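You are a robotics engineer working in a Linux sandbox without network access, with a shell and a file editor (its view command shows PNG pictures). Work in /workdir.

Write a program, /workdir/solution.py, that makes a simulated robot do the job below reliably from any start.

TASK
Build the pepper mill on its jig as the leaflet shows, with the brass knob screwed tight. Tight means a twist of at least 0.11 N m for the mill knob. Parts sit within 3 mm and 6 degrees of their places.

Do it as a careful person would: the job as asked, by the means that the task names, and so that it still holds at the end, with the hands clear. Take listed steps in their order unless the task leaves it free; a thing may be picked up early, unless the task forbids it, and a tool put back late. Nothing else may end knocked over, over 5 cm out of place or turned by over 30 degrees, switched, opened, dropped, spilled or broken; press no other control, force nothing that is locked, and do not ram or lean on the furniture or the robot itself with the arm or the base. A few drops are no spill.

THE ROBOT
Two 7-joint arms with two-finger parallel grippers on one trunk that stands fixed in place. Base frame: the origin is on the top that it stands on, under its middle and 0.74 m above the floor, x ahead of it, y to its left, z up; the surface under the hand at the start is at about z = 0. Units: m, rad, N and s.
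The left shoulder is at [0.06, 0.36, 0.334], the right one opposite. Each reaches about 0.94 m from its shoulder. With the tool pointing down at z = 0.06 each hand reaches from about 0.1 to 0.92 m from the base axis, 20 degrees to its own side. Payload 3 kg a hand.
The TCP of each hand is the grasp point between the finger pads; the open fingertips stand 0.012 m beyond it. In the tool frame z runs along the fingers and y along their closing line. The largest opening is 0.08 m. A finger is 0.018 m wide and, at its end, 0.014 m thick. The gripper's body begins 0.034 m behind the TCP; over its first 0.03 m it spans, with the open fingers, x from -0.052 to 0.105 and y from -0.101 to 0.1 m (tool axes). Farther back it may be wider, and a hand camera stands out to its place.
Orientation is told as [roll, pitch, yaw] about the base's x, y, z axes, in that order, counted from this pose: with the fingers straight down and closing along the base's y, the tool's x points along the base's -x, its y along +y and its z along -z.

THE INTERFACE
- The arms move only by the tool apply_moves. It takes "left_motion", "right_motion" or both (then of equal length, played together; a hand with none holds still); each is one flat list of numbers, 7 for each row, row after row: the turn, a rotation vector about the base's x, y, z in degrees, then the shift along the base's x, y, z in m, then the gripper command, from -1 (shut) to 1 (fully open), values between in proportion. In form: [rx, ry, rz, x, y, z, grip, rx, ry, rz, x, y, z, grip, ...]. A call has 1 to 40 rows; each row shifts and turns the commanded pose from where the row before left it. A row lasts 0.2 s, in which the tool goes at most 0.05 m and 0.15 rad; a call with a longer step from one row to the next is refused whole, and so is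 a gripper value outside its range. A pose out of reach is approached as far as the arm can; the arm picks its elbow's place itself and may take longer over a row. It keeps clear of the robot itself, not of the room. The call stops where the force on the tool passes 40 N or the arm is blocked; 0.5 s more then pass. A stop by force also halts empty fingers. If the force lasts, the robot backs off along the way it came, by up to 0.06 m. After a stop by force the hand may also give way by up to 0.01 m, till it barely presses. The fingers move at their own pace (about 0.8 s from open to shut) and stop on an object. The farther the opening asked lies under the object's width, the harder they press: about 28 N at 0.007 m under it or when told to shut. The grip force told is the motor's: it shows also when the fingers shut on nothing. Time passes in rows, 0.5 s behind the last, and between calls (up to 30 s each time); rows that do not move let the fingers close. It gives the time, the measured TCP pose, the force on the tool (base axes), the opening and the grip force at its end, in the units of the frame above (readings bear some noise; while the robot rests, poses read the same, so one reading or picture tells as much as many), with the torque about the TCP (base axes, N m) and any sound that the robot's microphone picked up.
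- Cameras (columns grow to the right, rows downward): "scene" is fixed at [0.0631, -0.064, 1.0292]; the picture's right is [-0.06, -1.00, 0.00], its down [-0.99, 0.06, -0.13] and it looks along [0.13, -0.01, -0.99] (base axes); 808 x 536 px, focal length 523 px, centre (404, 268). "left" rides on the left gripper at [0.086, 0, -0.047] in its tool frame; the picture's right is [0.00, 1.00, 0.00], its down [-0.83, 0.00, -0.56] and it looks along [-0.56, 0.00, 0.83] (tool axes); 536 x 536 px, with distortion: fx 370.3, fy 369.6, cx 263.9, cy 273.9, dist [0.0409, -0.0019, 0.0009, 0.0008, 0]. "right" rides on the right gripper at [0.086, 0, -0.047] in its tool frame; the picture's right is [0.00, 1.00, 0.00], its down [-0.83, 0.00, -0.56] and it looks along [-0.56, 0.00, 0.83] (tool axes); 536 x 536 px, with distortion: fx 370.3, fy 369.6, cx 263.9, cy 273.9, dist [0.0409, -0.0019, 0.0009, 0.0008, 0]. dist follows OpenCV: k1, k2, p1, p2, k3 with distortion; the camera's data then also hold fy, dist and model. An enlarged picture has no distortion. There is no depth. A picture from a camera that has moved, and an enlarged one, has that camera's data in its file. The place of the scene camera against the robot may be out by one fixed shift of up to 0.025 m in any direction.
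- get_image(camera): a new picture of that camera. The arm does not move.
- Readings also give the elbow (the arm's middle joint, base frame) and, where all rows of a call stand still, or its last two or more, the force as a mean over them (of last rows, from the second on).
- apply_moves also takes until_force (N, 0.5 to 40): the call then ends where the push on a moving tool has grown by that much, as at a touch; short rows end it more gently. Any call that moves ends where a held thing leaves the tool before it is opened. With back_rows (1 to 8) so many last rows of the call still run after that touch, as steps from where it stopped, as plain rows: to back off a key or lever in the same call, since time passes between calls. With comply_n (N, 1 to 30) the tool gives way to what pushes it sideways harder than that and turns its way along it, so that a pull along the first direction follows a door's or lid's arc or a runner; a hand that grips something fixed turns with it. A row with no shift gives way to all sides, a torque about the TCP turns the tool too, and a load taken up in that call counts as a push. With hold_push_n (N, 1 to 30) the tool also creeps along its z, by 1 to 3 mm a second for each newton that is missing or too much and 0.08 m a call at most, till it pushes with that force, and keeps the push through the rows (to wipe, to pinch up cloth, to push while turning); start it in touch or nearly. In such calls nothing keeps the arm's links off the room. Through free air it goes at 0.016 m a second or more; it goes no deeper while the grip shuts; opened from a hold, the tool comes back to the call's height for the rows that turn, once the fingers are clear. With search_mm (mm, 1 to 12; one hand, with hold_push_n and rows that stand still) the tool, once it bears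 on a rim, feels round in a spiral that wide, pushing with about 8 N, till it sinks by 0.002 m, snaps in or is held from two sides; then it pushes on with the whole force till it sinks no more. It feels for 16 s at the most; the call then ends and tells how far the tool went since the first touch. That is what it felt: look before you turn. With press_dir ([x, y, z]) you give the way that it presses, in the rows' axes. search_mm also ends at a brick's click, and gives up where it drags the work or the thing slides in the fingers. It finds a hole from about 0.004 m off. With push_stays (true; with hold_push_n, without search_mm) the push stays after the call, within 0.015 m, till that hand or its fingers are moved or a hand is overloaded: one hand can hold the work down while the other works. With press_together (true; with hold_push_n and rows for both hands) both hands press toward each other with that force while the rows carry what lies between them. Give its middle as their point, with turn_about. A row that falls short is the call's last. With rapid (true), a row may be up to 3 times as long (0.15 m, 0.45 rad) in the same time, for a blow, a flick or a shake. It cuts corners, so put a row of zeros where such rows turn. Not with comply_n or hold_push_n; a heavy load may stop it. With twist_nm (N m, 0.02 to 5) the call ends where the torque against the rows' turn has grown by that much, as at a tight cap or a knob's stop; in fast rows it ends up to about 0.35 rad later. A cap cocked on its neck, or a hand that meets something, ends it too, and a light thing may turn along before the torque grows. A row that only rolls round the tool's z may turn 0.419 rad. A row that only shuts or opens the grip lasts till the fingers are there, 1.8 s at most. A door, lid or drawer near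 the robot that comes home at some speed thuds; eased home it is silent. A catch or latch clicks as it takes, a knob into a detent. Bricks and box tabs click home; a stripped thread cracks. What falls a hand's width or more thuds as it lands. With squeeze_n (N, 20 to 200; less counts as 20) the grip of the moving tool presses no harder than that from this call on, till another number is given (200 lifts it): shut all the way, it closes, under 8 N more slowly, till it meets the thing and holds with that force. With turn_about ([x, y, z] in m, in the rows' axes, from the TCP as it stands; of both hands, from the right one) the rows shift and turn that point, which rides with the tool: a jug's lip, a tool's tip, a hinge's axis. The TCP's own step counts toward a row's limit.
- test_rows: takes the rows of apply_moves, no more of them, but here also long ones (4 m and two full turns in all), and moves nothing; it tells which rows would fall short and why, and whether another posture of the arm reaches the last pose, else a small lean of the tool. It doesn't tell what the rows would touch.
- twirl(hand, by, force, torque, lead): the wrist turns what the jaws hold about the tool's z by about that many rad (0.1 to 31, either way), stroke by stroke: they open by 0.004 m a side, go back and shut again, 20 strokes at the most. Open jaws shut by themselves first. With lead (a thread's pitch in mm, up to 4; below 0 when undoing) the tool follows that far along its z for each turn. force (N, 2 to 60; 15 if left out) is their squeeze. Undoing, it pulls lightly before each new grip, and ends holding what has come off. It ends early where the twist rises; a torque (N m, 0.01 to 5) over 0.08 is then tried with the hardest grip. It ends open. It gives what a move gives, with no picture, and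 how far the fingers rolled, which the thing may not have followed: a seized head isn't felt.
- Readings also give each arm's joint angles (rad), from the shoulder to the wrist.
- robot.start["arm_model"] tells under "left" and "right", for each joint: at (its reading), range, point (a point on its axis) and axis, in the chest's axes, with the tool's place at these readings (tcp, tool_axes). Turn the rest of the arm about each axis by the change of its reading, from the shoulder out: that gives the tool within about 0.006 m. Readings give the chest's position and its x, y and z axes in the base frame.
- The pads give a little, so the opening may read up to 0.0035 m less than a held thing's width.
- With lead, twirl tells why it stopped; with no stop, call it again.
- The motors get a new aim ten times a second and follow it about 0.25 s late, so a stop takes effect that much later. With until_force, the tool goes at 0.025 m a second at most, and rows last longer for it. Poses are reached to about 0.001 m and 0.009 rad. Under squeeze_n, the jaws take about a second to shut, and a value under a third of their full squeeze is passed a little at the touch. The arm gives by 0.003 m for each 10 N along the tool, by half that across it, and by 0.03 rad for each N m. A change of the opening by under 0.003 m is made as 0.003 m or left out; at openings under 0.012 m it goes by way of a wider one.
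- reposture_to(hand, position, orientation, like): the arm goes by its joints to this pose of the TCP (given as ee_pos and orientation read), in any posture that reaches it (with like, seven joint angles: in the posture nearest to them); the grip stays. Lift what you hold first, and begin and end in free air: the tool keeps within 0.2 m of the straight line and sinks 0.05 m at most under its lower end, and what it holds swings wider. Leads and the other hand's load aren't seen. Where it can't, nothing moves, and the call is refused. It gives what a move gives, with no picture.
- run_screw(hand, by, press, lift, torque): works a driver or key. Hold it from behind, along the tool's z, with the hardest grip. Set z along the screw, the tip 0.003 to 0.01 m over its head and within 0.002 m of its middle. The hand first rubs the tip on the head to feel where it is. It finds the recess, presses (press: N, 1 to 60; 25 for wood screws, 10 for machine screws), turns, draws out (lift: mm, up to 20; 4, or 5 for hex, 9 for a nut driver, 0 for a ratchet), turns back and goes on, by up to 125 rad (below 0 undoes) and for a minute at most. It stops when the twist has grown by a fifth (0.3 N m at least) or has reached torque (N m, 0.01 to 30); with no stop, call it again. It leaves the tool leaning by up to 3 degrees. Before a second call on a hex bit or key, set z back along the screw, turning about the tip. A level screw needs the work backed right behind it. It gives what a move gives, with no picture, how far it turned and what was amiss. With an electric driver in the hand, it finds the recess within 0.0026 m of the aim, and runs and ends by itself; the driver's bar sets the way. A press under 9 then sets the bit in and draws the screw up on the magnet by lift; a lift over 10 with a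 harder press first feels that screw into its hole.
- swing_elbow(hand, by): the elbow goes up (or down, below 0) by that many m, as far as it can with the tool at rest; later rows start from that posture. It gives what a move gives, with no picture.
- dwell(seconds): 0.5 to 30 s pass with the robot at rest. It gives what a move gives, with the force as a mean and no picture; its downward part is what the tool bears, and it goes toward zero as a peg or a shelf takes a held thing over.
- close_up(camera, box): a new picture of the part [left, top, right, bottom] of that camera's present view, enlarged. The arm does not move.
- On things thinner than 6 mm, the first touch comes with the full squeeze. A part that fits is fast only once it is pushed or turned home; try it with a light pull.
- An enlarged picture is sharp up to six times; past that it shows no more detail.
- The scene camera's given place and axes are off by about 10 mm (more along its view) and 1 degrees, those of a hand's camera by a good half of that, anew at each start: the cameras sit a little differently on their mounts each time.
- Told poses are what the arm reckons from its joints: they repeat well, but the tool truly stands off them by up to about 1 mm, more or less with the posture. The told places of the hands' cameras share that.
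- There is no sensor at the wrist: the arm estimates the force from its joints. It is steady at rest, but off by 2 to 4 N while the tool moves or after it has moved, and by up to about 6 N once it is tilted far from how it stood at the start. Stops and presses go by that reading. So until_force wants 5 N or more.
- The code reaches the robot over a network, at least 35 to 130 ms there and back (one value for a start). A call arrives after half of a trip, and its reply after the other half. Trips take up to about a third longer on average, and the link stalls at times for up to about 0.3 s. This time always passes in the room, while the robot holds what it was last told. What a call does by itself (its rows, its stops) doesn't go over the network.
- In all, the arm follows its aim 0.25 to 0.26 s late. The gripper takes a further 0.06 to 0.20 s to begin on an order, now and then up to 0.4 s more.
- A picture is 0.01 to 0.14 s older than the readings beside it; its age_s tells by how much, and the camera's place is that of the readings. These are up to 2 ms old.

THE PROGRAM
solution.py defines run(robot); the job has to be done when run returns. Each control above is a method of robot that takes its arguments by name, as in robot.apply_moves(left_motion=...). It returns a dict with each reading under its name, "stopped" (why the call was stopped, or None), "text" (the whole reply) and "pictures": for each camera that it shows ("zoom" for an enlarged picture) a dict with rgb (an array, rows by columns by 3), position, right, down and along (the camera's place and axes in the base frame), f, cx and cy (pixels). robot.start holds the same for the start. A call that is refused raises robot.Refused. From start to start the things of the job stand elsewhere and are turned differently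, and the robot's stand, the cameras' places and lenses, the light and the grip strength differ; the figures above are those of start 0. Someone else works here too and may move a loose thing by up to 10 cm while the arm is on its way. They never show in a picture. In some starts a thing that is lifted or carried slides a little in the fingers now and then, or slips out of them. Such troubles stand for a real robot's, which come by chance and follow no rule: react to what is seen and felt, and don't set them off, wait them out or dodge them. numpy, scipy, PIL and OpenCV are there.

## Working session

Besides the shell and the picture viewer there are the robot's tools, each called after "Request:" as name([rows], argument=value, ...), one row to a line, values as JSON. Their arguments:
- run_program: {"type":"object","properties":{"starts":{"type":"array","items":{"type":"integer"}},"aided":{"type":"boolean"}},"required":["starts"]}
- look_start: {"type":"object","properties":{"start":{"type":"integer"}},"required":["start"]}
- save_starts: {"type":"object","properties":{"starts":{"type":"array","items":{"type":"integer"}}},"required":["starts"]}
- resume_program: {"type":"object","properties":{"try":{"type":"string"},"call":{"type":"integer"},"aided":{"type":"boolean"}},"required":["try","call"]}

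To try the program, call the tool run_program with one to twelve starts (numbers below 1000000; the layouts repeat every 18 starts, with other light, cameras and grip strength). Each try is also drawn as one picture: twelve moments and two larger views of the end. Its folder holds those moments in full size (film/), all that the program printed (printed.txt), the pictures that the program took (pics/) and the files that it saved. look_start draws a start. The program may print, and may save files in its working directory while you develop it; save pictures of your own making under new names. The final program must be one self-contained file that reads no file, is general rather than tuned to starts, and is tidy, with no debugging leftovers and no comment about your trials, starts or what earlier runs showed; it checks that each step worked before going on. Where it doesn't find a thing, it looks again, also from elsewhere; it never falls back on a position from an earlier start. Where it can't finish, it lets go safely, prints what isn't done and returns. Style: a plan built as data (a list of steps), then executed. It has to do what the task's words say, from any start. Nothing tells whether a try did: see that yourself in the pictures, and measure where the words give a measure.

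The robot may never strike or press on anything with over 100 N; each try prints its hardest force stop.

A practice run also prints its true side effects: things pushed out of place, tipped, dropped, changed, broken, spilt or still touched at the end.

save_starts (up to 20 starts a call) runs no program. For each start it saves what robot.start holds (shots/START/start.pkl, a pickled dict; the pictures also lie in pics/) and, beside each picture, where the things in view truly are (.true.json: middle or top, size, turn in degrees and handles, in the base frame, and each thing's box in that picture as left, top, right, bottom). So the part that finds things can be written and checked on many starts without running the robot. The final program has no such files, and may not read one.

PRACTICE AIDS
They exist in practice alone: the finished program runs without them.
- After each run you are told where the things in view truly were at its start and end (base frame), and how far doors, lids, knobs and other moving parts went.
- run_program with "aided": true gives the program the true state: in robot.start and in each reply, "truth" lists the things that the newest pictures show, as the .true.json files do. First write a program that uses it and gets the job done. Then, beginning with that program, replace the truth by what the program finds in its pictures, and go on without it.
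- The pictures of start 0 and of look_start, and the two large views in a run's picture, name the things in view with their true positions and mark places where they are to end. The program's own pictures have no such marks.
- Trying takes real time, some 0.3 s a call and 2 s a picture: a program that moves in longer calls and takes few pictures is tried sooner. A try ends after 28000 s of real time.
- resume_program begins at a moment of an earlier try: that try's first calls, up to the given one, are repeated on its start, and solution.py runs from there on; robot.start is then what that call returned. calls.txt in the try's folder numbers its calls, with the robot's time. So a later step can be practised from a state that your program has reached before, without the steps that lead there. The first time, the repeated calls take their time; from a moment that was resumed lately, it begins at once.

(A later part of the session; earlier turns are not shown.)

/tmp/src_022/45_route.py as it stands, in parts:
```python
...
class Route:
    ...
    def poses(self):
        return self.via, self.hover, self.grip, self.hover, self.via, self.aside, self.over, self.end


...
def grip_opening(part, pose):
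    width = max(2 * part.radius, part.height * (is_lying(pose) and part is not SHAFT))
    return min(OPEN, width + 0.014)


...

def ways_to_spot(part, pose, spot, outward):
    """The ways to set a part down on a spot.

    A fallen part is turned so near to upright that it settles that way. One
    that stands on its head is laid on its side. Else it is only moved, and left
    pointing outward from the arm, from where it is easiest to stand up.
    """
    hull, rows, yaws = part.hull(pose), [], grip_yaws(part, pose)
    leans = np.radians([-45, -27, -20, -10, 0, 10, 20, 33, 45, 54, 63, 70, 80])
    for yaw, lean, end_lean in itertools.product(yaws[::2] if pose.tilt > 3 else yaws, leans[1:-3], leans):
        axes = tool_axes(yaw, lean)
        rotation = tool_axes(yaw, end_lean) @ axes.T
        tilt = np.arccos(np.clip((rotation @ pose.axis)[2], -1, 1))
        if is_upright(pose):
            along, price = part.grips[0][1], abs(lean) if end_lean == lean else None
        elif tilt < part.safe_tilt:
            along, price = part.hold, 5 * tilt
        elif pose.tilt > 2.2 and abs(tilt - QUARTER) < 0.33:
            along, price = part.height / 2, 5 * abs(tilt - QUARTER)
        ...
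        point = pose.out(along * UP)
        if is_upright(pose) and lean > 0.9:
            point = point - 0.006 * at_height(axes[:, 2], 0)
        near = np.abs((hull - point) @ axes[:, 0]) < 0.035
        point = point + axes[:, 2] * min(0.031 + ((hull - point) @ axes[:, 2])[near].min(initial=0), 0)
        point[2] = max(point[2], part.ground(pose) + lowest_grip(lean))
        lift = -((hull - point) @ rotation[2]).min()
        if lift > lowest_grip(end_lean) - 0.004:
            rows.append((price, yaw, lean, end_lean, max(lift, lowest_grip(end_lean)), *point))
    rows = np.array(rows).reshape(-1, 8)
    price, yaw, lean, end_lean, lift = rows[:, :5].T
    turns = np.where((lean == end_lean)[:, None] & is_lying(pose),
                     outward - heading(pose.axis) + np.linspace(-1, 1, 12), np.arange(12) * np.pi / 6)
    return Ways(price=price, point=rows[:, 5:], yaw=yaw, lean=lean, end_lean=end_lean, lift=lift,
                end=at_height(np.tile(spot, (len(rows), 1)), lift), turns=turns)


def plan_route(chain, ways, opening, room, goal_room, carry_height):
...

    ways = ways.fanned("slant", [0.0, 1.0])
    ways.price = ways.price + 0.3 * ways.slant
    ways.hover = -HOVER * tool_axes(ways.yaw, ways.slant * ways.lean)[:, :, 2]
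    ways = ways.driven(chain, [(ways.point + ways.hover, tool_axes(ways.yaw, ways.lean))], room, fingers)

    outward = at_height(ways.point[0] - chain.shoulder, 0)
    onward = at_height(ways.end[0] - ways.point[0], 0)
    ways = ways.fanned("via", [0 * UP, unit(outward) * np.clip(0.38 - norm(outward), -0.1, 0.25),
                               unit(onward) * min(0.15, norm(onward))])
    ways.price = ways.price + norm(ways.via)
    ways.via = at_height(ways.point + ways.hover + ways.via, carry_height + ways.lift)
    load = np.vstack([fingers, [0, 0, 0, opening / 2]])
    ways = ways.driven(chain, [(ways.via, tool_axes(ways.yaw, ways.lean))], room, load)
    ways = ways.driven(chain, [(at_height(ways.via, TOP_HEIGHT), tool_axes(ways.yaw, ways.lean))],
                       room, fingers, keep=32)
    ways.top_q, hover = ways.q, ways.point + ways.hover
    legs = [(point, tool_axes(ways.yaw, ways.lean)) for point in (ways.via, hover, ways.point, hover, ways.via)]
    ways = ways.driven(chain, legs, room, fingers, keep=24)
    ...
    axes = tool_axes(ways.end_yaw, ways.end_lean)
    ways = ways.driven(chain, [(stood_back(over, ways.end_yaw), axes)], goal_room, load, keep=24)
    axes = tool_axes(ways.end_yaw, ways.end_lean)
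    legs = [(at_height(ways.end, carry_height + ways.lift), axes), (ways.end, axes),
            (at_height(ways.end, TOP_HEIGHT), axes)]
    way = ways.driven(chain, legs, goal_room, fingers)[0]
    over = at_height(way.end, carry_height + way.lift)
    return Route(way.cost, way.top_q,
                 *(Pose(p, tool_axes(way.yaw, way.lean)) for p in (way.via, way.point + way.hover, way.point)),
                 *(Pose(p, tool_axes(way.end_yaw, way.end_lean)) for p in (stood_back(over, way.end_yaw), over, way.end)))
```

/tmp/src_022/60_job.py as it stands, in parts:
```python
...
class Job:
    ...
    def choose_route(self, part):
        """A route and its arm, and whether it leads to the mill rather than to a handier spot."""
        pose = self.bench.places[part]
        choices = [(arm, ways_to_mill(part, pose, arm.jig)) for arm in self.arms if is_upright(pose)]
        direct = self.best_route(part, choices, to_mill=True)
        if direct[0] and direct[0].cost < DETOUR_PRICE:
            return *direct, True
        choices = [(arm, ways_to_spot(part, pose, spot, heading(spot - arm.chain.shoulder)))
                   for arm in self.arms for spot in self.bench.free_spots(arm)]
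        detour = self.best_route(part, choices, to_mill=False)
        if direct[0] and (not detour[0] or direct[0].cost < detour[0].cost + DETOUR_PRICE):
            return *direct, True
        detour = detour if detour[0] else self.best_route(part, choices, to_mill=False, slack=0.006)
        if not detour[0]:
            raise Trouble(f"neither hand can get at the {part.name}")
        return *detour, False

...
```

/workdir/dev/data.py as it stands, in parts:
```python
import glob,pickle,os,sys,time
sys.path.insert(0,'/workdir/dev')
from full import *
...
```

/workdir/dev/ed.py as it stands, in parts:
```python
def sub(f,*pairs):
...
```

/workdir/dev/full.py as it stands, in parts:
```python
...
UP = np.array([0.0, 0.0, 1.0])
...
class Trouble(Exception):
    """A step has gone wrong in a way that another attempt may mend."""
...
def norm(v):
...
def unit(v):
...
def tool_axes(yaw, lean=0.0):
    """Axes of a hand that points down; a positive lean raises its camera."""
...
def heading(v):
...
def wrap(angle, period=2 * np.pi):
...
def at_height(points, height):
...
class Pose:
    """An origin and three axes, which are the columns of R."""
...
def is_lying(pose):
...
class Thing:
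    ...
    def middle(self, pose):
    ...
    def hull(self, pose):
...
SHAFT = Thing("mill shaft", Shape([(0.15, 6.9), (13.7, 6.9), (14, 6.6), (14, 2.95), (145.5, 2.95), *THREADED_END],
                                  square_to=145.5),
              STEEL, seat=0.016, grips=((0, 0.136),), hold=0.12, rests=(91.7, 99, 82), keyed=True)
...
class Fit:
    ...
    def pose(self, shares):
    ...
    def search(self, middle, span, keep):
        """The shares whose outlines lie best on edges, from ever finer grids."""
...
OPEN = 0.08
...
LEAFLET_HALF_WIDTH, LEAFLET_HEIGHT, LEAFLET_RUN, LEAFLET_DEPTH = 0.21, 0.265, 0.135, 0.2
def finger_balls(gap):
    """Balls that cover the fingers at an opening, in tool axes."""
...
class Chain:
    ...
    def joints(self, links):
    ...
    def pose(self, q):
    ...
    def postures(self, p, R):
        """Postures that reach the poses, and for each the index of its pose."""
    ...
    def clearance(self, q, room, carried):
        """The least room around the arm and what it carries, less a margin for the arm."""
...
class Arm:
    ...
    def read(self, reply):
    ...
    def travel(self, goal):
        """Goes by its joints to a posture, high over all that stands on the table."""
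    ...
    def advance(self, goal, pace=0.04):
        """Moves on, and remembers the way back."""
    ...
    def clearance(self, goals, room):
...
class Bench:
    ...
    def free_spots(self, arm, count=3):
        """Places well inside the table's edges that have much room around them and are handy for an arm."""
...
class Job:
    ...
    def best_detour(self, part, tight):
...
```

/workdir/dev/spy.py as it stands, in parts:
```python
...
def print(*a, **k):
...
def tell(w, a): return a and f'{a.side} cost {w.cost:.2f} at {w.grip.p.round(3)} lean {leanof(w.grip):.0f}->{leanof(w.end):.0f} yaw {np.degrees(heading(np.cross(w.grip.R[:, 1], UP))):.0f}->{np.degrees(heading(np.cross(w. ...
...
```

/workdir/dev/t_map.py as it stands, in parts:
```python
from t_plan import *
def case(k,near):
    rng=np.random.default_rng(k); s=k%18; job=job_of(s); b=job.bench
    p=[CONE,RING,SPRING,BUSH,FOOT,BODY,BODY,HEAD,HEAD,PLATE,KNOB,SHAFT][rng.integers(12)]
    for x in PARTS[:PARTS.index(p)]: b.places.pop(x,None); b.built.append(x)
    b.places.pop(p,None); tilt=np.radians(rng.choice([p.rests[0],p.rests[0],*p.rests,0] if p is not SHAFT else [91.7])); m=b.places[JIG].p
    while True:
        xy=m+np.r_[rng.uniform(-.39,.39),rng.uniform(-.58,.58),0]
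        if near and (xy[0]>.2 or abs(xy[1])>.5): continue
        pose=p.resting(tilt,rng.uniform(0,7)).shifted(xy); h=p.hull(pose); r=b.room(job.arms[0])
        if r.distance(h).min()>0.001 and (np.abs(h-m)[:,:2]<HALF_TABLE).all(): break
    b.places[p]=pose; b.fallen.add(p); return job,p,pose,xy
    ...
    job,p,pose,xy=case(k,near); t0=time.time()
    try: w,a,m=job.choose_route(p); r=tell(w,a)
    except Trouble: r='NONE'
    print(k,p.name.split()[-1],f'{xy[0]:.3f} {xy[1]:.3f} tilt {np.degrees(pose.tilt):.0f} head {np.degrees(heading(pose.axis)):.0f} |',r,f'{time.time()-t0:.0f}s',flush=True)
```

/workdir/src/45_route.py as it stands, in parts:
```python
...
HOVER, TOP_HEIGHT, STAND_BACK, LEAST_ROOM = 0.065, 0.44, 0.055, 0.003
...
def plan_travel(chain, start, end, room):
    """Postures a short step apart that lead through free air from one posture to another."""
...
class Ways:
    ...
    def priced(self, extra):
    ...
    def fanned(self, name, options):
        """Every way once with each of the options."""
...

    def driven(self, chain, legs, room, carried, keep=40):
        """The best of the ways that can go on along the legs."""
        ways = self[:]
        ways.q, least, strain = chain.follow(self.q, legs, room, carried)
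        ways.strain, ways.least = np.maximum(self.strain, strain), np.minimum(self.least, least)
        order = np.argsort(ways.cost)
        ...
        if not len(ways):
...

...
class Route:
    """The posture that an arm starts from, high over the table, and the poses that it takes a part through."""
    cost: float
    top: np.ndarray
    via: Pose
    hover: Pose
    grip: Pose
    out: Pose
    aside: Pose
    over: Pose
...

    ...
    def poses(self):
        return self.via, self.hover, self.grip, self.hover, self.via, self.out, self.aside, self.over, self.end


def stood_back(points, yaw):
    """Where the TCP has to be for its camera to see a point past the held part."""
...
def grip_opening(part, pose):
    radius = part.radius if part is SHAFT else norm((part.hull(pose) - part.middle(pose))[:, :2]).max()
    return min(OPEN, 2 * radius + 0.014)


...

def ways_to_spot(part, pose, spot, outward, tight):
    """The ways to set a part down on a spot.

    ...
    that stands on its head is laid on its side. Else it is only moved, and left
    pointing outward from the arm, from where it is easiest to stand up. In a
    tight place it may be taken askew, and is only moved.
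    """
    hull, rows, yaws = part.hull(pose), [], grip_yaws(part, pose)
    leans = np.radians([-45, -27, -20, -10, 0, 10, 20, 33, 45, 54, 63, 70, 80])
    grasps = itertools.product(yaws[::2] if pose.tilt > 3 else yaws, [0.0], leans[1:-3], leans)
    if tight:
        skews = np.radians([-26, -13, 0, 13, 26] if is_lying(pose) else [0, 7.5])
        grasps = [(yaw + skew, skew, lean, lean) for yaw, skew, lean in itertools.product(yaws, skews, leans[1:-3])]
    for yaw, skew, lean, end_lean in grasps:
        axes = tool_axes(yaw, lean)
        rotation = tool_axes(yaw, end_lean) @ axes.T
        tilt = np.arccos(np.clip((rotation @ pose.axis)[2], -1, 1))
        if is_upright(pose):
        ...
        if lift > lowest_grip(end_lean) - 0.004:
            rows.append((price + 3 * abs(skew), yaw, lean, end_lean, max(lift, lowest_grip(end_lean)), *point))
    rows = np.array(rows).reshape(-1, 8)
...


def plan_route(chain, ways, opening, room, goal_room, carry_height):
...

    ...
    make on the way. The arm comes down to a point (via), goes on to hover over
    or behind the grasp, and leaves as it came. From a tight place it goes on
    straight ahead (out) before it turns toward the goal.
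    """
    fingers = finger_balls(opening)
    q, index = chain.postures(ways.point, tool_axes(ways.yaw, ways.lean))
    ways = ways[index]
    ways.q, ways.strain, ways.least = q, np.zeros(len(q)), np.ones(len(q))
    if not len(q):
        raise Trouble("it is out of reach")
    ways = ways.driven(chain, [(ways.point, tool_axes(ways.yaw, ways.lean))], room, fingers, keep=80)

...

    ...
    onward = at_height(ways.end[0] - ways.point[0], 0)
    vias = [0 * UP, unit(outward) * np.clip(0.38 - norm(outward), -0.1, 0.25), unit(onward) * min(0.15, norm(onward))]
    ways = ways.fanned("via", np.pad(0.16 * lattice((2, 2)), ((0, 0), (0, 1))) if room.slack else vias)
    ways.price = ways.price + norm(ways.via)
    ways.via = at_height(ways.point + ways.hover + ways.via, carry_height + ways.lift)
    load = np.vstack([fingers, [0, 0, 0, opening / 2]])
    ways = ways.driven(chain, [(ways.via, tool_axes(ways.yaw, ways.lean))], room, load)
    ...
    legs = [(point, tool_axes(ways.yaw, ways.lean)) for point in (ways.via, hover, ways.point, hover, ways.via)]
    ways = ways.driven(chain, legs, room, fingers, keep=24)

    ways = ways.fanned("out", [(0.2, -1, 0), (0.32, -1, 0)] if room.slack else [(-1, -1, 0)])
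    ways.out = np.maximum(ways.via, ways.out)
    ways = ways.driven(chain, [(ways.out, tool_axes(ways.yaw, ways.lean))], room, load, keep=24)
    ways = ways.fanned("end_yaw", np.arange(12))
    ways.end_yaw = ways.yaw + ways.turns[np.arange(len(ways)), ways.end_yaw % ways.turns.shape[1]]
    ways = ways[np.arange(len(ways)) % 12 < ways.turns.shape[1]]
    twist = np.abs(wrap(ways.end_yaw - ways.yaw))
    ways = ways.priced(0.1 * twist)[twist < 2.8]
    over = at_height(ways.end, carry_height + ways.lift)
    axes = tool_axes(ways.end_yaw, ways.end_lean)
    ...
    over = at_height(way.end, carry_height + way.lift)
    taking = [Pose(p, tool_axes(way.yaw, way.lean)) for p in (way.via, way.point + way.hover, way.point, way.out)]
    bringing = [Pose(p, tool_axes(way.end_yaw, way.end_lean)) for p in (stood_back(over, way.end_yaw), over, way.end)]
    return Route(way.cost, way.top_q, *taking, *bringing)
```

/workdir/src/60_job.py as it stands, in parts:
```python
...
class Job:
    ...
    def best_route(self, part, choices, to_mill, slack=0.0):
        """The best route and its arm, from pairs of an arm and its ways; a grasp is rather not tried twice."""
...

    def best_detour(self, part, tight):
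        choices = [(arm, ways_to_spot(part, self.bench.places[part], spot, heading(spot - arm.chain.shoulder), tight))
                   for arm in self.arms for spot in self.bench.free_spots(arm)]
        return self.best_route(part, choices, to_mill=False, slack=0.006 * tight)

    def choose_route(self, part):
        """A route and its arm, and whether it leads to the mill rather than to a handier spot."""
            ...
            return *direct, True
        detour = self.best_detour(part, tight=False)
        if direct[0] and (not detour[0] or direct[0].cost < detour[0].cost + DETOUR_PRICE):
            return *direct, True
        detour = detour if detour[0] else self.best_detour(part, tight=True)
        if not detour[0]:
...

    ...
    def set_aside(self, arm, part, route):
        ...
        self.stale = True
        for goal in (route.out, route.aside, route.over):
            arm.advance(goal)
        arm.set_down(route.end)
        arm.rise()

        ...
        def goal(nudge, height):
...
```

```bash
cd /workdir; cat > /tmp/e.py <<'EOF'
import sys; sys.path.insert(0,'/workdir/dev')
from ed import *
sub('src/45_route.py',
('''    grip: Pose
    out: Pose
''','''    grip: Pose
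'''),
('''    top: np.ndarray
''','''    top: np.ndarray
    far_top: np.ndarray  # the posture over the goal if the arm goes there by its joints, else None
'''),
('''        return self.via, self.hover, self.grip, self.hover, self.via, self.out, self.aside, self.over, self.end
''','''        taking = self.via, self.hover, self.grip, self.hover, self.via
        return taking if self.far_top is not None else (*taking, self.aside, self.over, self.end)
'''),
('''From a tight place it goes on
    straight ahead (out) before it turns toward the goal.
''','''From a tight place it goes on
    to the goal by its joints.
'''),
('''    fingers = finger_balls(opening)
    q, index = chain.postures(ways.point, tool_axes(ways.yaw, ways.lean))
    ways = ways[index]
    ways.q, ways.strain, ways.least = q, np.zeros(len(q)), np.ones(len(q))
    if not len(q):
        raise Trouble("it is out of reach")
''','''    fingers, tight = finger_balls(opening), room.slack > 0
    ways = ways.placed(chain, ways.point, tool_axes(ways.yaw, ways.lean))
    ways.strain, ways.least = np.zeros(len(ways)), np.ones(len(ways))
'''),
('''    def driven(self, chain''','''    def placed(self, chain, points, axes):
        """Every way once with each posture that reaches its pose."""
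        q, index = chain.postures(points, axes)
        if not len(q):
            raise Trouble("it is out of reach")
        ways = self[index]
        ways.q = q
        return ways

    def driven(self, chain'''),
('if room.slack else vias)','if tight else vias)'),
('''    ways = ways.fanned("out", [(0.2, -1, 0), (0.32, -1, 0)] if room.slack else [(-1, -1, 0)])
    ways.out = np.maximum(ways.via, ways.out)
    ways = ways.driven(chain, [(ways.out, tool_axes(ways.yaw, ways.lean))], room, load, keep=24)
''',''),
('''    twist = np.abs(wrap(ways.end_yaw - ways.yaw))
    ways = ways.priced(0.1 * twist)[twist < 2.8]
''','''    if tight:
        ways = ways.placed(chain, at_height(ways.end, TOP_HEIGHT), tool_axes(ways.end_yaw, ways.end_lean))
        ways.far_q = ways.q
    else:
        twist = np.abs(wrap(ways.end_yaw - ways.yaw))
        ways = ways.priced(0.1 * twist)[twist < 2.8]
'''),
('(way.via, way.point + way.hover, way.point, way.out)','(way.via, way.point + way.hover, way.point)'),
('Route(way.cost, way.top_q, *taking','Route(way.cost, way.top_q, way.far_q if tight else None, *taking'))
sub('src/60_job.py',
('''        for goal in (route.out, route.aside, route.over):
            arm.advance(goal)
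''','''        if route.far_top is not None:
            arm.advance(arm.trail[0])
            arm.travel(route.far_top)
            arm.trail, arm.origin = [], (route.over, route.end @ arm.held)
        arm.advance(route.aside)
        arm.advance(route.over)
'''))
EOF
python3 /tmp/e.py; dev/build.sh dev/spy.py; cd dev
python3 - <<'EOF'
s=open('t_map.py').read()
s=s.replace("r=tell(w,a)\n","r=tell(w,a)+trav(job,w,a)\n").replace("def case(","""def trav(job,w,a):
    if w.far_top is None: return ''
    room=replace(job.bench.room(a),floor=LEAFLET_HEIGHT+.03); out=' tight'
    for s,e in((a.rest,w.top),(w.top,w.far_top),(w.top,a.rest),(a.rest,w.far_top)):
        try: out+=f' {len(plan_travel(a.chain,s,e,room))}'
        except Trouble: out+=' X'
    return out
def case(""")
open('t_map.py','w').write(s)
EOF
export OMP_NUM_THREADS=1; (timeout 550 python3 t_map.py 1 3,4,12,16,19,22,23,24,29,30,34,35,40 > /tmp/m1.txt &  (timeout 550 python3 t_map.py 1 42,45,48,50,52,54,61,67; python3 t_map.py 0 120,155,163,166) > /tmp/m2.txt; wait); cat /tmp/m1.txt /tmp/m2.txt
```

```text
3 plate 0.023 -0.108 tilt 90 head -168 | right cost 11.86 lean 0->0 yaw 102 end [ 0.42  -0.45   0.015] tight 4 6 4 4 7s
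4 head 0.013 0.095 tilt 0 head 0 | right cost 2.74 lean 54->54 yaw 37 end [ 0.42  -0.45   0.021] tight 2 2 2 1 14s
12 head 0.040 -0.104 tilt 30 head 92 | left cost 10.65 lean 45->45 yaw -24 end [0.38  0.53  0.023] tight 2 2 2 2 22s
16 body 0.058 -0.214 tilt 90 head -51 | left cost 10.95 lean -20->-20 yaw -128 end [0.42  0.38  0.026] tight 3 3 3 3 5s
19 head -0.003 -0.200 tilt 30 head -72 | left cost 10.32 lean -10->-10 yaw -72 end [0.4   0.48  0.023] tight X 6 X 4 20s
22 plate 0.030 -0.182 tilt 90 head 7 | right cost 13.71 lean 20->20 yaw 123 end [ 0.42  -0.45   0.016] tight 3 3 3 1 5s
23 cone 0.039 0.198 tilt 180 head -18 | right cost 10.50 lean 54->54 yaw -45 end [ 0.42  -0.28   0.016] tight 2 1 2 1 21s
24 foot -0.068 -0.224 tilt 95 head 152 | left cost 10.31 lean -27->-27 yaw -41 end [0.42  0.43  0.027] tight X X X 4 33s
29 shaft 0.131 -0.249 tilt 92 head 153 | left cost 11.25 lean 54->54 yaw -1 end [0.42  0.48  0.024] tight 2 3 2 2 18s
30 ring 0.095 0.237 tilt 90 head 2 | left cost 11.08 lean 54->54 yaw -75 end [0.38  0.53  0.019] tight 3 3 3 4 17s
34 cone -0.035 0.100 tilt 90 head 159 | left cost 9.17 lean 45->45 yaw 159 end [0.42  0.38  0.016] tight X 4 X 1 32s
35 ring -0.099 -0.084 tilt 90 head 4 | left cost 8.52 lean 0->0 yaw 4 end [0.42  0.43  0.019] tight X 6 X 3 36s
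40 body -0.003 0.191 tilt 180 head 10 | right cost 9.47 lean -10->-10 yaw 60 end [ 0.42  -0.47   0.033] tight X 6 X 3 23s
42 ring 0.020 0.182 tilt 180 head -61 | right cost 9.85 lean 0->0 yaw 105 end [ 0.42  -0.45   0.013] tight X X X 3 14s
45 shaft 0.044 0.155 tilt 92 head 18 | right cost 11.69 lean 45->45 yaw -8 end [ 0.52  -0.44   0.016] tight 2 2 2 2 22s
48 ring 0.040 -0.105 tilt 90 head -92 | left cost 10.71 lean 54->54 yaw -15 end [0.38  0.53  0.019] tight 2 3 2 1 22s
50 plate -0.038 0.186 tilt 180 head 169 | right cost 8.89 lean -10->-10 yaw 75 end [ 0.36  -0.15   0.015] tight X 6 X 4 37s
52 shaft 0.193 -0.108 tilt 92 head 150 | right cost 10.98 lean 54->54 yaw -43 end [ 0.38  -0.54   0.021] tight 2 3 2 2 25s
54 bush -0.026 -0.148 tilt 90 head -107 | left cost 9.82 lean 20->20 yaw -107 end [0.42  0.38  0.016] tight X X X 1 21s
61 body 0.042 0.146 tilt 90 head 21 | right cost 11.07 lean 54->54 yaw -5 end [ 0.42 -0.44  0.03] tight 2 2 2 1 21s
67 plate 0.049 0.136 tilt 90 head 119 | right cost 10.35 lean -27->-27 yaw -164 end [ 0.3   -0.08   0.016] tight 3 1 3 3 24s
120 bush -0.055 -0.219 tilt 0 head 0 | right cost 1.70 lean 45->45 yaw 150 end [ 0.42  -0.31   0.016] tight X X X 1 38s
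155 ring 0.143 0.280 tilt 90 head 85 | NONE 2s
163 body -0.029 0.099 tilt 0 head 0 | right cost 1.35 lean 45->45 yaw 135 end [ 0.42  -0.44   0.041] tight 6 X 6 1 33s
166 shaft 0.066 -0.219 tilt 92 head 16 | left cost 11.54 lean 45->45 yaw 42 end [0.28  0.17  0.016] tight 2 1 2 2 22s
```

```bash
cd /workdir/dev; cat > /tmp/a.py <<'EOF'
import sys; sys.path.insert(0,'/workdir/dev')
from t_map import *
for k in map(int,sys.argv[1].split(',')):
    job,p,pose,xy=case(k,k<100); w,a=job.best_detour(p,True)
    room=replace(job.bench.room(a),floor=LEAFLET_HEIGHT+.03)
    print(k,xy,a.side,'rest',a.rest,'\n top',w.top,a.chain.pose(w.top).p,'far',w.far_top)
    qs=np.linspace(a.rest,w.top,16); print('  ',a.chain.clearance(qs,room,finger_balls(OPEN)).round(3)); print('  ',a.chain.clearance(qs,replace(room,floor=0),finger_balls(OPEN)).round(3))
EOF
export OMP_NUM_THREADS=1; (timeout 550 python3 /tmp/a.py 19,24,34,35,40 > /tmp/m1.txt &  timeout 550 python3 /tmp/a.py 42,50,54,120,163 > /tmp/m2.txt; wait); cat /tmp/m1.txt /tmp/m2.txt
```

```text
19 [-0.003 -0.2    0.   ] left rest [-0.613 -0.667 -0.     2.129 -0.     1.679 -0.113] 
 top [ 0.114 -0.86   1.365  1.723  0.806  1.453  0.181] [-0.163 -0.2    0.44 ] far [ 1.558  1.074 -2.413  2.38   0.802  1.711 -1.743]
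   [ 0.118  0.117  0.115  0.114  0.112  0.11   0.094  0.047 -0.    -0.046 -0.06  -0.031 -0.071 -0.068 -0.058 -0.002]
   [ 0.141  0.135  0.13   0.127  0.126  0.127  0.094  0.047 -0.    -0.046 -0.06  -0.031 -0.071 -0.068 -0.058 -0.002]
24 [-0.068 -0.224  0.   ] left rest [-0.613 -0.666 -0.     2.128 -0.     1.68  -0.113] 
 top [ 2.473  0.511 -0.48   1.208 -0.235  1.364  1.375] [-0.25  -0.285  0.44 ] far [ 0.099 -0.306 -0.191  2.073 -0.151  1.832 -3.342]
   [ 0.118  0.127  0.135  0.142  0.129  0.112  0.112  0.131  0.159  0.127  0.068  0.001 -0.088 -0.097 -0.058  0.062]
   [ 0.141  0.172  0.197  0.16   0.129  0.112  0.112  0.131  0.168  0.127  0.068  0.001 -0.088 -0.097 -0.058  0.062]
34 [-0.035  0.1    0.   ] left rest [-0.613 -0.667 -0.     2.129 -0.     1.68  -0.113] 
 top [ 2.346 -0.565  0.188  2.4   -0.555  1.737 -0.987] [-0.115  0.1    0.44 ] far [-0.11  -0.11  -0.035  1.918  0.147  2.106  0.209]
   [ 0.118  0.119  0.12   0.121  0.121  0.122  0.123  0.099  0.04  -0.012 -0.032 -0.075 -0.064 -0.045  0.014  0.069]
   [ 0.141  0.16   0.182  0.206  0.221  0.187  0.144  0.099  0.04  -0.012 -0.032 -0.075 -0.064 -0.045  0.014  0.069]
35 [-0.099 -0.084  0.   ] left rest [-0.613 -0.667 -0.     2.129 -0.     1.679 -0.113] 
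 top [ 0.462 -0.843  1.15   1.94   0.75   1.615  1.557] [-0.179 -0.084  0.44 ] far [ 1.707  1.057 -2.345  2.317  0.677  1.684 -1.686]
   [ 0.118  0.117  0.116  0.114  0.113  0.111  0.107  0.064  0.023 -0.028 -0.076 -0.065 -0.101 -0.048 -0.015  0.041]
   [ 0.141  0.139  0.138  0.14   0.144  0.15   0.107  0.064  0.023 -0.028 -0.076 -0.065 -0.101 -0.048 -0.015  0.041]
40 [-0.003  0.191  0.   ] right rest [-0.612 -0.666 -0.     2.128 -0.     1.679 -0.113] 
 top [ 0.447 -0.918  1.153  1.98   0.746  1.464  0.398] [-0.164  0.111  0.44 ] far [ 1.56   0.997 -2.364  2.309  0.786  1.733 -2.063]
   [ 0.118  0.116  0.114  0.112  0.11   0.108  0.1    0.057  0.017 -0.036 -0.074 -0.064 -0.098 -0.04  -0.003  0.04 ]
   [ 0.141  0.138  0.137  0.139  0.143  0.144  0.1    0.057  0.017 -0.036 -0.074 -0.064 -0.098 -0.04  -0.003  0.04 ]
42 [0.02  0.182 0.   ] right rest [-0.612 -0.667 -0.     2.129 -0.     1.68  -0.113] 
 top [ 0.38  -0.842  1.147  1.943  0.748  1.615 -0.436] [-0.14   0.102  0.44 ] far [-2.043  1.132  2.316  2.295 -0.743  1.75  -1.328]
   [ 0.118  0.117  0.115  0.114  0.113  0.111  0.11   0.072  0.03  -0.012 -0.064 -0.063 -0.079 -0.071 -0.017  0.028]
   [ 0.141  0.139  0.137  0.138  0.141  0.146  0.114  0.072  0.03  -0.012 -0.064 -0.063 -0.079 -0.071 -0.017  0.028]
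50 [-0.038  0.186  0.   ] right rest [-0.613 -0.666 -0.     2.128 -0.     1.679 -0.113] 
 top [ 0.172 -0.858  1.37   1.718  0.803  1.453  0.193] [-0.198  0.186  0.44 ] far [ 1.933 -0.953 -0.836  2.223 -0.654  1.828 -3.15 ]
   [ 0.118  0.117  0.115  0.114  0.112  0.111  0.089  0.04  -0.008 -0.05  -0.06  -0.045 -0.067 -0.058 -0.038  0.023]
   [ 0.141  0.136  0.131  0.129  0.128  0.13   0.089  0.04  -0.008 -0.05  -0.06  -0.045 -0.067 -0.058 -0.038  0.023]
54 [-0.026 -0.148  0.   ] left rest [-0.613 -0.667 -0.     2.129 -0.     1.68  -0.113] 
 top [ 0.235 -0.723  1.371  1.68   0.603  1.954 -0.308] [-0.186 -0.068  0.44 ] far [ 0.019 -0.489  0.061  2.264 -0.237  1.594 -0.853]
   [ 0.118  0.118  0.117  0.117  0.116  0.116  0.102  0.055  0.007 -0.038 -0.063 -0.035 -0.048 -0.025 -0.002  0.042]
   [ 0.141  0.137  0.134  0.133  0.133  0.135  0.102  0.055  0.007 -0.038 -0.063 -0.035 -0.048 -0.025 -0.002  0.042]
120 [-0.055 -0.219  0.   ] right rest [-0.613 -0.667 -0.     2.129 -0.     1.679 -0.113] 
 top [ 1.965 -0.58   0.397  2.317 -0.075  2.106 -0.412] [-0.095 -0.196  0.44 ] far [-1.071 -0.469  0.711  2.168  0.738  2.015  0.614]
   [ 0.118  0.119  0.12   0.12   0.121  0.122  0.122  0.094  0.043 -0.014 -0.049 -0.051 -0.061 -0.035  0.011  0.073]
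   [ 0.141  0.156  0.173  0.193  0.214  0.181  0.142  0.094  0.043 -0.014 -0.049 -0.051 -0.061 -0.035  0.011  0.073]
163 [-0.029  0.099  0.   ] right rest [-0.613 -0.667 -0.     2.129 -0.     1.68  -0.113] 
 top [ 2.595  0.214 -0.434  1.536 -0.081  2.179 -0.241] [-0.189  0.019  0.44 ] far [-1.423 -0.41   0.746  2.116  0.686  2.024  0.572]
   [ 0.118  0.125  0.131  0.137  0.142  0.146  0.15   0.153  0.146  0.091  0.03  -0.038 -0.065 -0.058 -0.006  0.077]
   [ 0.141  0.17   0.196  0.217  0.198  0.19   0.2    0.194  0.146  0.091  0.03  -0.038 -0.065 -0.058 -0.006  0.077]
```

```bash
cd /workdir; cp /tmp/src_022/45_route.py /tmp/src_022/60_job.py src/; cat > /tmp/e.py <<'EOF'
import sys; sys.path.insert(0,'/workdir/dev')
from ed import *
sub('src/45_route.py',
('''    grip: Pose
    aside: Pose
''','''    grip: Pose
    out: Pose
    aside: Pose
'''),
('self.hover, self.via, self.aside, self.over','self.hover, self.via, self.out, self.aside, self.over'),
('''    width = max(2 * part.radius, part.height * (is_lying(pose) and part is not SHAFT))
    return min(OPEN, width + 0.014)''',
'''    radius = part.radius if part is SHAFT else norm((part.hull(pose) - part.middle(pose))[:, :2]).max()
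    return min(OPEN, 2 * radius + 0.014)'''),
('''def ways_to_spot(part, pose, spot, outward):''','''def ways_to_spot(part, pose, spot, outward, tight):'''),
('''    pointing outward from the arm, from where it is easiest to stand up.
''','''    pointing outward from the arm, from where it is easiest to stand up. In a
    tight place it may be taken askew, and is only moved.
'''),
('''    for yaw, lean, end_lean in itertools.product(yaws[::2] if pose.tilt > 3 else yaws, leans[1:-3], leans):
''','''    grasps = itertools.product(yaws[::2] if pose.tilt > 3 else yaws, [0.0], leans[1:-3], leans)
    if tight:
        skews = np.radians([-26, -13, 0, 13, 26] if is_lying(pose) else [0, 7.5])
        grasps = [(yaw + skew, skew, lean, lean) for yaw, skew, lean in itertools.product(yaws, skews, leans[1:-3])]
    for yaw, skew, lean, end_lean in grasps:
'''),
('rows.append((price, yaw,','rows.append((price + 3 * abs(skew), yaw,'),
('''    or behind the grasp, and leaves as it came.
''','''    or behind the grasp, and leaves as it came. From a tight place it goes on
    straight ahead (out) before it turns toward the goal.
'''),
('''    ways = ways.fanned("via", [0 * UP, unit(outward) * np.clip(0.38 - norm(outward), -0.1, 0.25),
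                               unit(onward) * min(0.15, norm(onward))])
''','''    vias = [0 * UP, unit(outward) * np.clip(0.38 - norm(outward), -0.1, 0.25), unit(onward) * min(0.15, norm(onward))]
    if room.slack:
        vias += itertools.product((0.0, 0.08, 0.16), np.linspace(-0.16, 0.16, 5), [0.0])
    ways = ways.fanned("via", vias)
'''),
('''    ways = ways.driven(chain, legs, room, fingers, keep=24)

''','''    ways = ways.driven(chain, legs, room, fingers, keep=24)

    ways = ways.fanned("out", [(0.2, -1, 0), (0.32, -1, 0)] if room.slack else [(-1, -1, 0)])
    ways.out = np.maximum(ways.via, ways.out)
    ways = ways.driven(chain, [(ways.out, tool_axes(ways.yaw, ways.lean))], room, load, keep=24)
'''),
('''    return Route(way.cost, way.top_q,
                 *(Pose(p, tool_axes(way.yaw, way.lean)) for p in (way.via, way.point + way.hover, way.point)),
                 *(Pose(p, tool_axes(way.end_yaw, way.end_lean)) for p in (stood_back(over, way.end_yaw), over, way.end)))
''','''    taking = [Pose(p, tool_axes(way.yaw, way.lean)) for p in (way.via, way.point + way.hover, way.point, way.out)]
    bringing = [Pose(p, tool_axes(way.end_yaw, way.end_lean)) for p in (stood_back(over, way.end_yaw), over, way.end)]
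    return Route(way.cost, way.top_q, *taking, *bringing)
'''))
sub('src/60_job.py',
('''        choices = [(arm, ways_to_spot(part, pose, spot, heading(spot - arm.chain.shoulder)))
                   for arm in self.arms for spot in self.bench.free_spots(arm)]
        detour = self.best_route(part, choices, to_mill=False)
''','''        detour = self.best_detour(part, tight=False)
'''),
('self.best_route(part, choices, to_mill=False, slack=0.006)','self.best_detour(part, tight=True)'),
('''    def choose_route(self, part):''','''    def best_detour(self, part, tight):
        choices = [(arm, ways_to_spot(part, self.bench.places[part], spot, heading(spot - arm.chain.shoulder), tight))
                   for arm in self.arms for spot in self.bench.free_spots(arm)]
        return self.best_route(part, choices, to_mill=False, slack=0.006 * tight)

    def choose_route(self, part):'''),
('''        arm.advance(route.aside)
        arm.advance(route.over)
''','''        for goal in (route.out, route.aside, route.over):
            arm.advance(goal)
'''))
EOF
python3 /tmp/e.py; dev/build.sh dev/spy.py; cd dev
python3 - <<'EOF'
s=open('t_map.py').read()
s=s.replace("    if w.far_top is None: return ''\n","").replace("((a.rest,w.top),(w.top,w.far_top),(w.top,a.rest),(a.rest,w.far_top))","((a.rest,w.top),)").replace("' tight'","' travel'")
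open('t_map.py','w').write(s)
EOF
export OMP_NUM_THREADS=1; (timeout 570 python3 t_map.py 1 0:35 > /tmp/m1.txt &  timeout 570 python3 t_map.py 1 35:70 > /tmp/m2.txt; wait); cat /tmp/m1.txt /tmp/m2.txt | cut -c1-130
```

```text
0 knob 0.184 -0.170 tilt 180 head 11 | left cost 2.40 lean -27->54 yaw -120 end [0.42  0.38  0.016] travel 2 10s
1 body 0.186 -0.034 tilt 90 head 54 | right cost 0.38 lean -27->63 yaw -126 end [ 0.48  -0.34   0.037] travel 4 8s
2 knob 0.183 0.235 tilt 90 head 37 | right cost 9.16 lean -20->-20 yaw 127 end [ 0.38  -0.35   0.016] travel 2 8s
3 plate 0.023 -0.108 tilt 90 head -168 | NONE 3s
4 head 0.013 0.095 tilt 0 head 0 | right cost 2.74 lean 54->54 yaw 37 end [ 0.42  -0.45   0.021] travel 2 11s
5 head 0.173 -0.497 tilt 180 head 154 | right cost 1.78 lean 54->-27 yaw -30 end [ 0.42  -0.44   0.028] travel 1 6s
6 body 0.149 -0.125 tilt 90 head -4 | left cost 9.30 lean -10->-10 yaw 86 end [0.42  0.43  0.026] travel 6 4s
7 shaft 0.118 -0.474 tilt 92 head -114 | right cost 2.68 lean 45->-45 yaw -114 end [ 0.5  -0.42  0.12] travel 2 2s
8 head 0.150 0.125 tilt 30 head -118 | right cost 1.40 lean 10->45 yaw 62 end [ 0.42  -0.28   0.027] travel 3 7s
9 body 0.174 0.040 tilt 0 head 0 | left cost 0.00 lean 42->42 yaw 0 end [ 0.34  -0.08   0.104] travel 2 2s
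10 plate 0.112 0.201 tilt 0 head 0 | right cost 0.59 lean 42->42 yaw -30 end [ 0.34  -0.18   0.171] travel 3 1s
11 ring 0.165 -0.400 tilt 90 head -44 | NONE 2s
12 head 0.040 -0.104 tilt 30 head 92 | left cost 10.67 lean 45->45 yaw -24 end [0.38  0.53  0.023] travel 2 12s
13 knob 0.154 -0.370 tilt 0 head 0 | NONE 6s
14 ring 0.128 0.244 tilt 0 head 0 | left cost 2.47 lean 54->54 yaw -60 end [0.38  0.53  0.016] travel 2 7s
15 shaft 0.144 0.368 tilt 92 head 104 | NONE 1s
16 body 0.058 -0.214 tilt 90 head -51 | left cost 11.08 lean -20->-20 yaw -128 end [0.26  0.1   0.026] travel 3 4s
17 head 0.068 -0.162 tilt 0 head 0 | left cost 1.32 lean 42->42 yaw 15 end [ 0.29  -0.03   0.138] travel 2 1s
18 knob 0.195 0.194 tilt 90 head 4 | right cost 2.45 lean -27->54 yaw -176 end [ 0.42  -0.46   0.016] travel 3 8s
19 head -0.003 -0.200 tilt 30 head -72 | NONE 5s
20 knob 0.161 -0.360 tilt 90 head 29 | NONE 2s
21 bush 0.019 0.122 tilt 180 head 33 | right cost 10.33 lean 45->45 yaw 22 end [ 0.42  -0.45   0.016] travel 3 13s
22 plate 0.030 -0.182 tilt 90 head 7 | NONE 3s
23 cone 0.039 0.198 tilt 180 head -18 | right cost 10.50 lean 54->54 yaw -45 end [ 0.42  -0.28   0.016] travel 2 14s
24 foot -0.068 -0.224 tilt 95 head 152 | NONE 15s
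25 body 0.126 0.230 tilt 90 head 8 | left cost 9.92 lean 54->54 yaw -82 end [0.34  0.1   0.026] travel 2 3s
26 knob 0.133 -0.482 tilt 90 head -74 | right cost 2.57 lean 54->-27 yaw -74 end [ 0.42  -0.44   0.016] travel 1 5s
27 cone 0.185 -0.248 tilt 180 head -58 | right cost 2.42 lean 54->-27 yaw 0 end [ 0.52  -0.44   0.016] travel 2 10s
28 head 0.088 -0.157 tilt 0 head 0 | left cost 0.15 lean 42->42 yaw 15 end [ 0.34  -0.18   0.138] travel 2 1s
29 shaft 0.131 -0.249 tilt 92 head 153 | right cost 11.33 lean 54->54 yaw -1 end [ 0.2   -0.02   0.024] travel 2 6s
30 ring 0.095 0.237 tilt 90 head 2 | left cost 11.13 lean 54->54 yaw -88 end [0.38  0.53  0.019] travel 2 11s
31 body 0.186 0.225 tilt 0 head 0 | right cost 0.39 lean 42->42 yaw 0 end [0.34  0.12  0.104] travel 2 2s
32 knob 0.183 0.359 tilt 90 head -36 | left cost 11.56 lean 54->54 yaw -23 end [0.38  0.53  0.016] travel 1 11s
33 knob 0.148 0.123 tilt 90 head 144 | right cost 8.64 lean 20->20 yaw 54 end [ 0.38  -0.18   0.016] travel 2 7s
34 cone -0.035 0.100 tilt 90 head 159 | NONE 15s
35 ring -0.099 -0.084 tilt 90 head 4 | NONE 18s
36 foot 0.164 -0.197 tilt 95 head 170 | right cost 9.22 lean 45->45 yaw 80 end [ 0.36  -0.26   0.027] travel 2 5s
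37 ring 0.141 -0.410 tilt 180 head -76 | NONE 5s
38 spring 0.145 0.126 tilt 90 head -105 | right cost 4.70 lean -20->54 yaw 75 end [ 0.42  -0.57   0.016] travel 3 9s
39 shaft 0.189 0.062 tilt 92 head -43 | right cost 1.04 lean -10->80 yaw 137 end [ 0.36 -0.19  0.12] travel 3 7s
40 body -0.003 0.191 tilt 180 head 10 | NONE 10s
41 head 0.166 0.117 tilt 0 head 0 | right cost 0.05 lean 42->42 yaw 0 end [0.34  0.02  0.138] travel 2 2s
42 ring 0.020 0.182 tilt 180 head -61 | NONE 7s
43 body 0.125 0.212 tilt 180 head 106 | left cost 1.01 lean 54->-27 yaw -60 end [0.34  0.1   0.036] travel 2 10s
44 head 0.151 -0.089 tilt 30 head 29 | left cost 0.43 lean -20->10 yaw -151 end [0.4   0.48  0.026] travel 3 8s
45 shaft 0.044 0.155 tilt 92 head 18 | right cost 11.78 lean 45->45 yaw -8 end [ 0.4   -0.2    0.016] travel 2 10s
46 body 0.146 0.218 tilt 0 head 0 | right cost 0.52 lean 42->42 yaw -30 end [ 0.34  -0.18   0.104] travel 3 2s
47 ring 0.192 0.269 tilt 180 head 2 | right cost 2.10 lean -27->54 yaw 120 end [ 0.4   -0.2    0.021] travel 3 9s
48 ring 0.040 -0.105 tilt 90 head -92 | left cost 10.83 lean 54->54 yaw -15 end [0.28  0.51  0.019] travel 2 12s
49 cone 0.141 -0.396 tilt 90 head -132 | NONE 2s
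50 plate -0.038 0.186 tilt 180 head 169 | NONE 20s
51 foot 0.190 -0.264 tilt 0 head 0 | left cost 0.66 lean 42->42 yaw 30 end [0.34  0.02  0.086] travel 2 2s
52 shaft 0.193 -0.108 tilt 92 head 150 | right cost 11.19 lean 54->54 yaw -43 end [ 0.38  -0.54   0.021] travel 2 9s
53 plate 0.135 0.086 tilt 90 head -108 | right cost 8.64 lean 33->33 yaw -18 end [ 0.42  -0.45   0.016] travel 2 7s
54 bush -0.026 -0.148 tilt 90 head -107 | NONE 7s
55 shaft 0.192 0.334 tilt 92 head 134 | left cost 10.04 lean 54->54 yaw -46 end [0.5   0.46  0.021] travel 2 3s
56 foot 0.173 0.121 tilt 180 head 132 | right cost 0.64 lean -27->63 yaw 150 end [ 0.42  -0.45   0.032] travel 2 11s
57 cone 0.072 -0.112 tilt 180 head -69 | left cost 2.77 lean -27->54 yaw 150 end [0.28  0.27  0.016] travel 3 4s
58 body 0.188 -0.449 tilt 90 head -149 | right cost 9.53 lean 45->45 yaw -59 end [ 0.42  -0.47   0.026] travel 2 4s
59 plate 0.135 -0.488 tilt 90 head -103 | right cost 3.05 lean 54->-27 yaw -103 end [ 0.42  -0.44   0.016] travel 1 5s
60 spring 0.129 -0.029 tilt 90 head 0 | left cost 4.63 lean -10->54 yaw -180 end [0.42  0.43  0.017] travel 4 4s
61 body 0.042 0.146 tilt 90 head 21 | right cost 11.08 lean 54->54 yaw -5 end [ 0.4  -0.32  0.03] travel 2 13s
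62 body 0.175 0.244 tilt 180 head 11 | left cost 1.19 lean 54->-27 yaw -30 end [0.38  0.18  0.036] travel 2 10s
63 body 0.092 -0.225 tilt 90 head 134 | left cost 10.19 lean -27->-27 yaw -123 end [0.42  0.38  0.026] travel 2 12s
64 body 0.198 0.236 tilt 0 head 0 | right cost 0.28 lean 42->42 yaw -45 end [ 0.34  -0.18   0.104] travel 2 2s
65 spring 0.078 0.062 tilt 90 head -180 | left cost 11.18 lean 54->54 yaw 13 end [0.42  0.48  0.016] travel 2 11s
66 shaft 0.160 -0.344 tilt 92 head 102 | NONE 1s
67 plate 0.049 0.136 tilt 90 head 119 | right cost 10.37 lean -27->-27 yaw -164 end [ 0.3   -0.08   0.016] travel 3 12s
68 body 0.117 0.116 tilt 90 head 33 | right cost 0.47 lean -27->63 yaw -147 end [ 0.36  -0.15   0.037] travel 3 8s
69 cone 0.179 -0.015 tilt 116 head 115 | left cost 9.96 lean 45->45 yaw -65 end [0.5   0.46  0.016] travel 3 6s
```

```bash
cd /workdir/dev; python3 fits.py 4 400 022_start104:310 022_start104:319 022_start104:330 022_start104:337 2>&1 | tail -3
```

```text
(no output)
```

View /tmp/m.png

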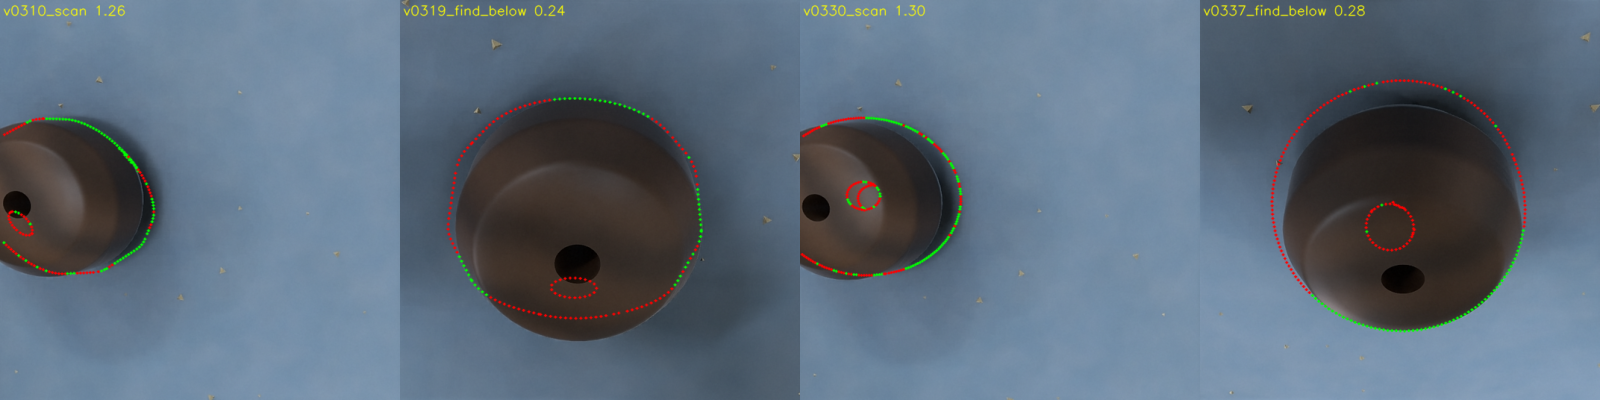

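```bash
cd /workdir/runs; cat 02[0-2]_*/log.txt | grep ' blob ' | python3 -c "
import sys,re,collections,numpy as np
good=collections.defaultdict(list)
for l in sys.stdin:
    m=re.search(r'(\d+)(c?) -> (.*?) (-?\d\.\d\d) err \[(.*?)\] tilt (\d+)/(\d+)',l)
    if not m or float(m[4])<1.05: continue
    e=np.array(m[5].split(),float); ok=np.linalg.norm(e[:2])<6.5 and abs(int(m[6])-int(m[7]))<15
    if m[3] in('jig',\"shaft's holder\"): continue
    if ok: good[m[3],int(m[7])>10].append(float(m[4]))
    else: print('BAD',l.strip()[:120])
for k,v in sorted(good.items()): print(k,len(v),np.percentile(v,[0,5,25,50]).round(2))
"
```

```text
BAD v0262_scan blob [0.5   0.351] 31 -> guide bush 1.47 err [-0.9 -0.6 -0.2] tilt 180/0 2s
BAD v0062_scan blob [ 0.123 -0.142] 31c -> mill knob 1.15 err [-356.7  180.9    0.3] tilt 0/0 1s
BAD v0169_scan blob [ 0.122 -0.143] 32c -> mill knob 1.20 err [-357.2  179.8    0.3] tilt 0/0 3s
BAD v0134_scan blob [ 0.259 -0.154] 58c -> mill head 1.10 err [ 0.  12.8  0.3] tilt 0/0 6s
BAD v0445_scan blob [0.421 0.332] 35 -> drive plate 1.52 err [0.1 1.5 0.3] tilt 180/0 dyaw 34 3s
BAD v0323_scan blob [ 0.359 -0.148] 59 -> mill head 1.24 err [-1.4  7.3  3.9] tilt 30/0 3s
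BAD v0100_scan blob [ 0.235 -0.131] 93 -> mill shaft 1.36 err [17.6  2.8 -6. ] tilt 92/97 dyaw -3 5s
BAD v0310_scan blob [ 0.359 -0.149] 60 -> mill head 1.26 err [-2.5  8.2  3.9] tilt 30/0 4s
BAD v0330_scan blob [ 0.359 -0.149] 60c -> mill head 1.30 err [-3.4  9.4  3.9] tilt 30/0 3s
BAD v0062_scan blob [ 0.077 -0.132] 67c -> mill head 1.12 err [ 2.  13.2  0.3] tilt 0/0 1s
BAD v0189_scan blob [ 0.077 -0.132] 68c -> mill head 1.12 err [ 2.1 13.4  0.3] tilt 0/0 3s
BAD v0317_scan blob [ 0.078 -0.131] 67c -> mill head 1.11 err [ 2.  13.3  0.3] tilt 0/0 0s
BAD v0356_scan blob [ 0.078 -0.132] 68c -> mill head 1.09 err [ 1.6 13.9  0.3] tilt 0/0 0s
BAD v0365_scan blob [ 0.078 -0.132] 68c -> mill head 1.10 err [ 1.7 13.8  0.3] tilt 0/0 0s
BAD v0394_scan blob [ 0.078 -0.132] 68c -> mill head 1.10 err [ 1.8 13.9  0.3] tilt 0/0 0s
BAD v0063_scan blob [ 0.124 -0.139] 30c -> mill knob 1.17 err [-355.7  182.6    0.3] tilt 0/0 1s
BAD v0063_scan blob [ 0.259 -0.153] 56c -> mill head 1.08 err [ 0.6 13.2  0.3] tilt 0/0 2s
BAD v0133_scan blob [ 0.259 -0.151] 55c -> mill head 1.07 err [ 0.4 14.2  0.3] tilt 0/0 7s
('drive plate', False) 83 [1.34 1.36 1.42 1.56]
('drive plate', True) 2 [1.14 1.16 1.25 1.36]
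('grinding cone', False) 36 [1.32 1.34 1.41 1.45]
('grinding ring', False) 39 [1.63 1.66 1.7  1.76]
('guide bush', False) 44 [1.2  1.44 1.51 1.58]
('mill body', False) 51 [1.61 1.62 1.65 1.71]
('mill body', True) 7 [1.55 1.55 1.56 1.56]
('mill foot', False) 50 [1.44 1.47 1.5  1.55]
('mill foot', True) 1 [1.43 1.43 1.43 1.43]
('mill head', False) 54 [1.21 1.59 1.63 1.66]
('mill head', True) 3 [1.36 1.36 1.38 1.4 ]
('mill knob', False) 95 [1.29 1.43 1.5  1.53]
('mill knob', True) 3 [1.36 1.36 1.37 1.38]
('mill shaft', False) 1 [1.08 1.08 1.08 1.08]
('mill shaft', True) 1 [1.29 1.29 1.29 1.29]
('spring', False) 42 [1.35 1.39 1.42 1.48]
```

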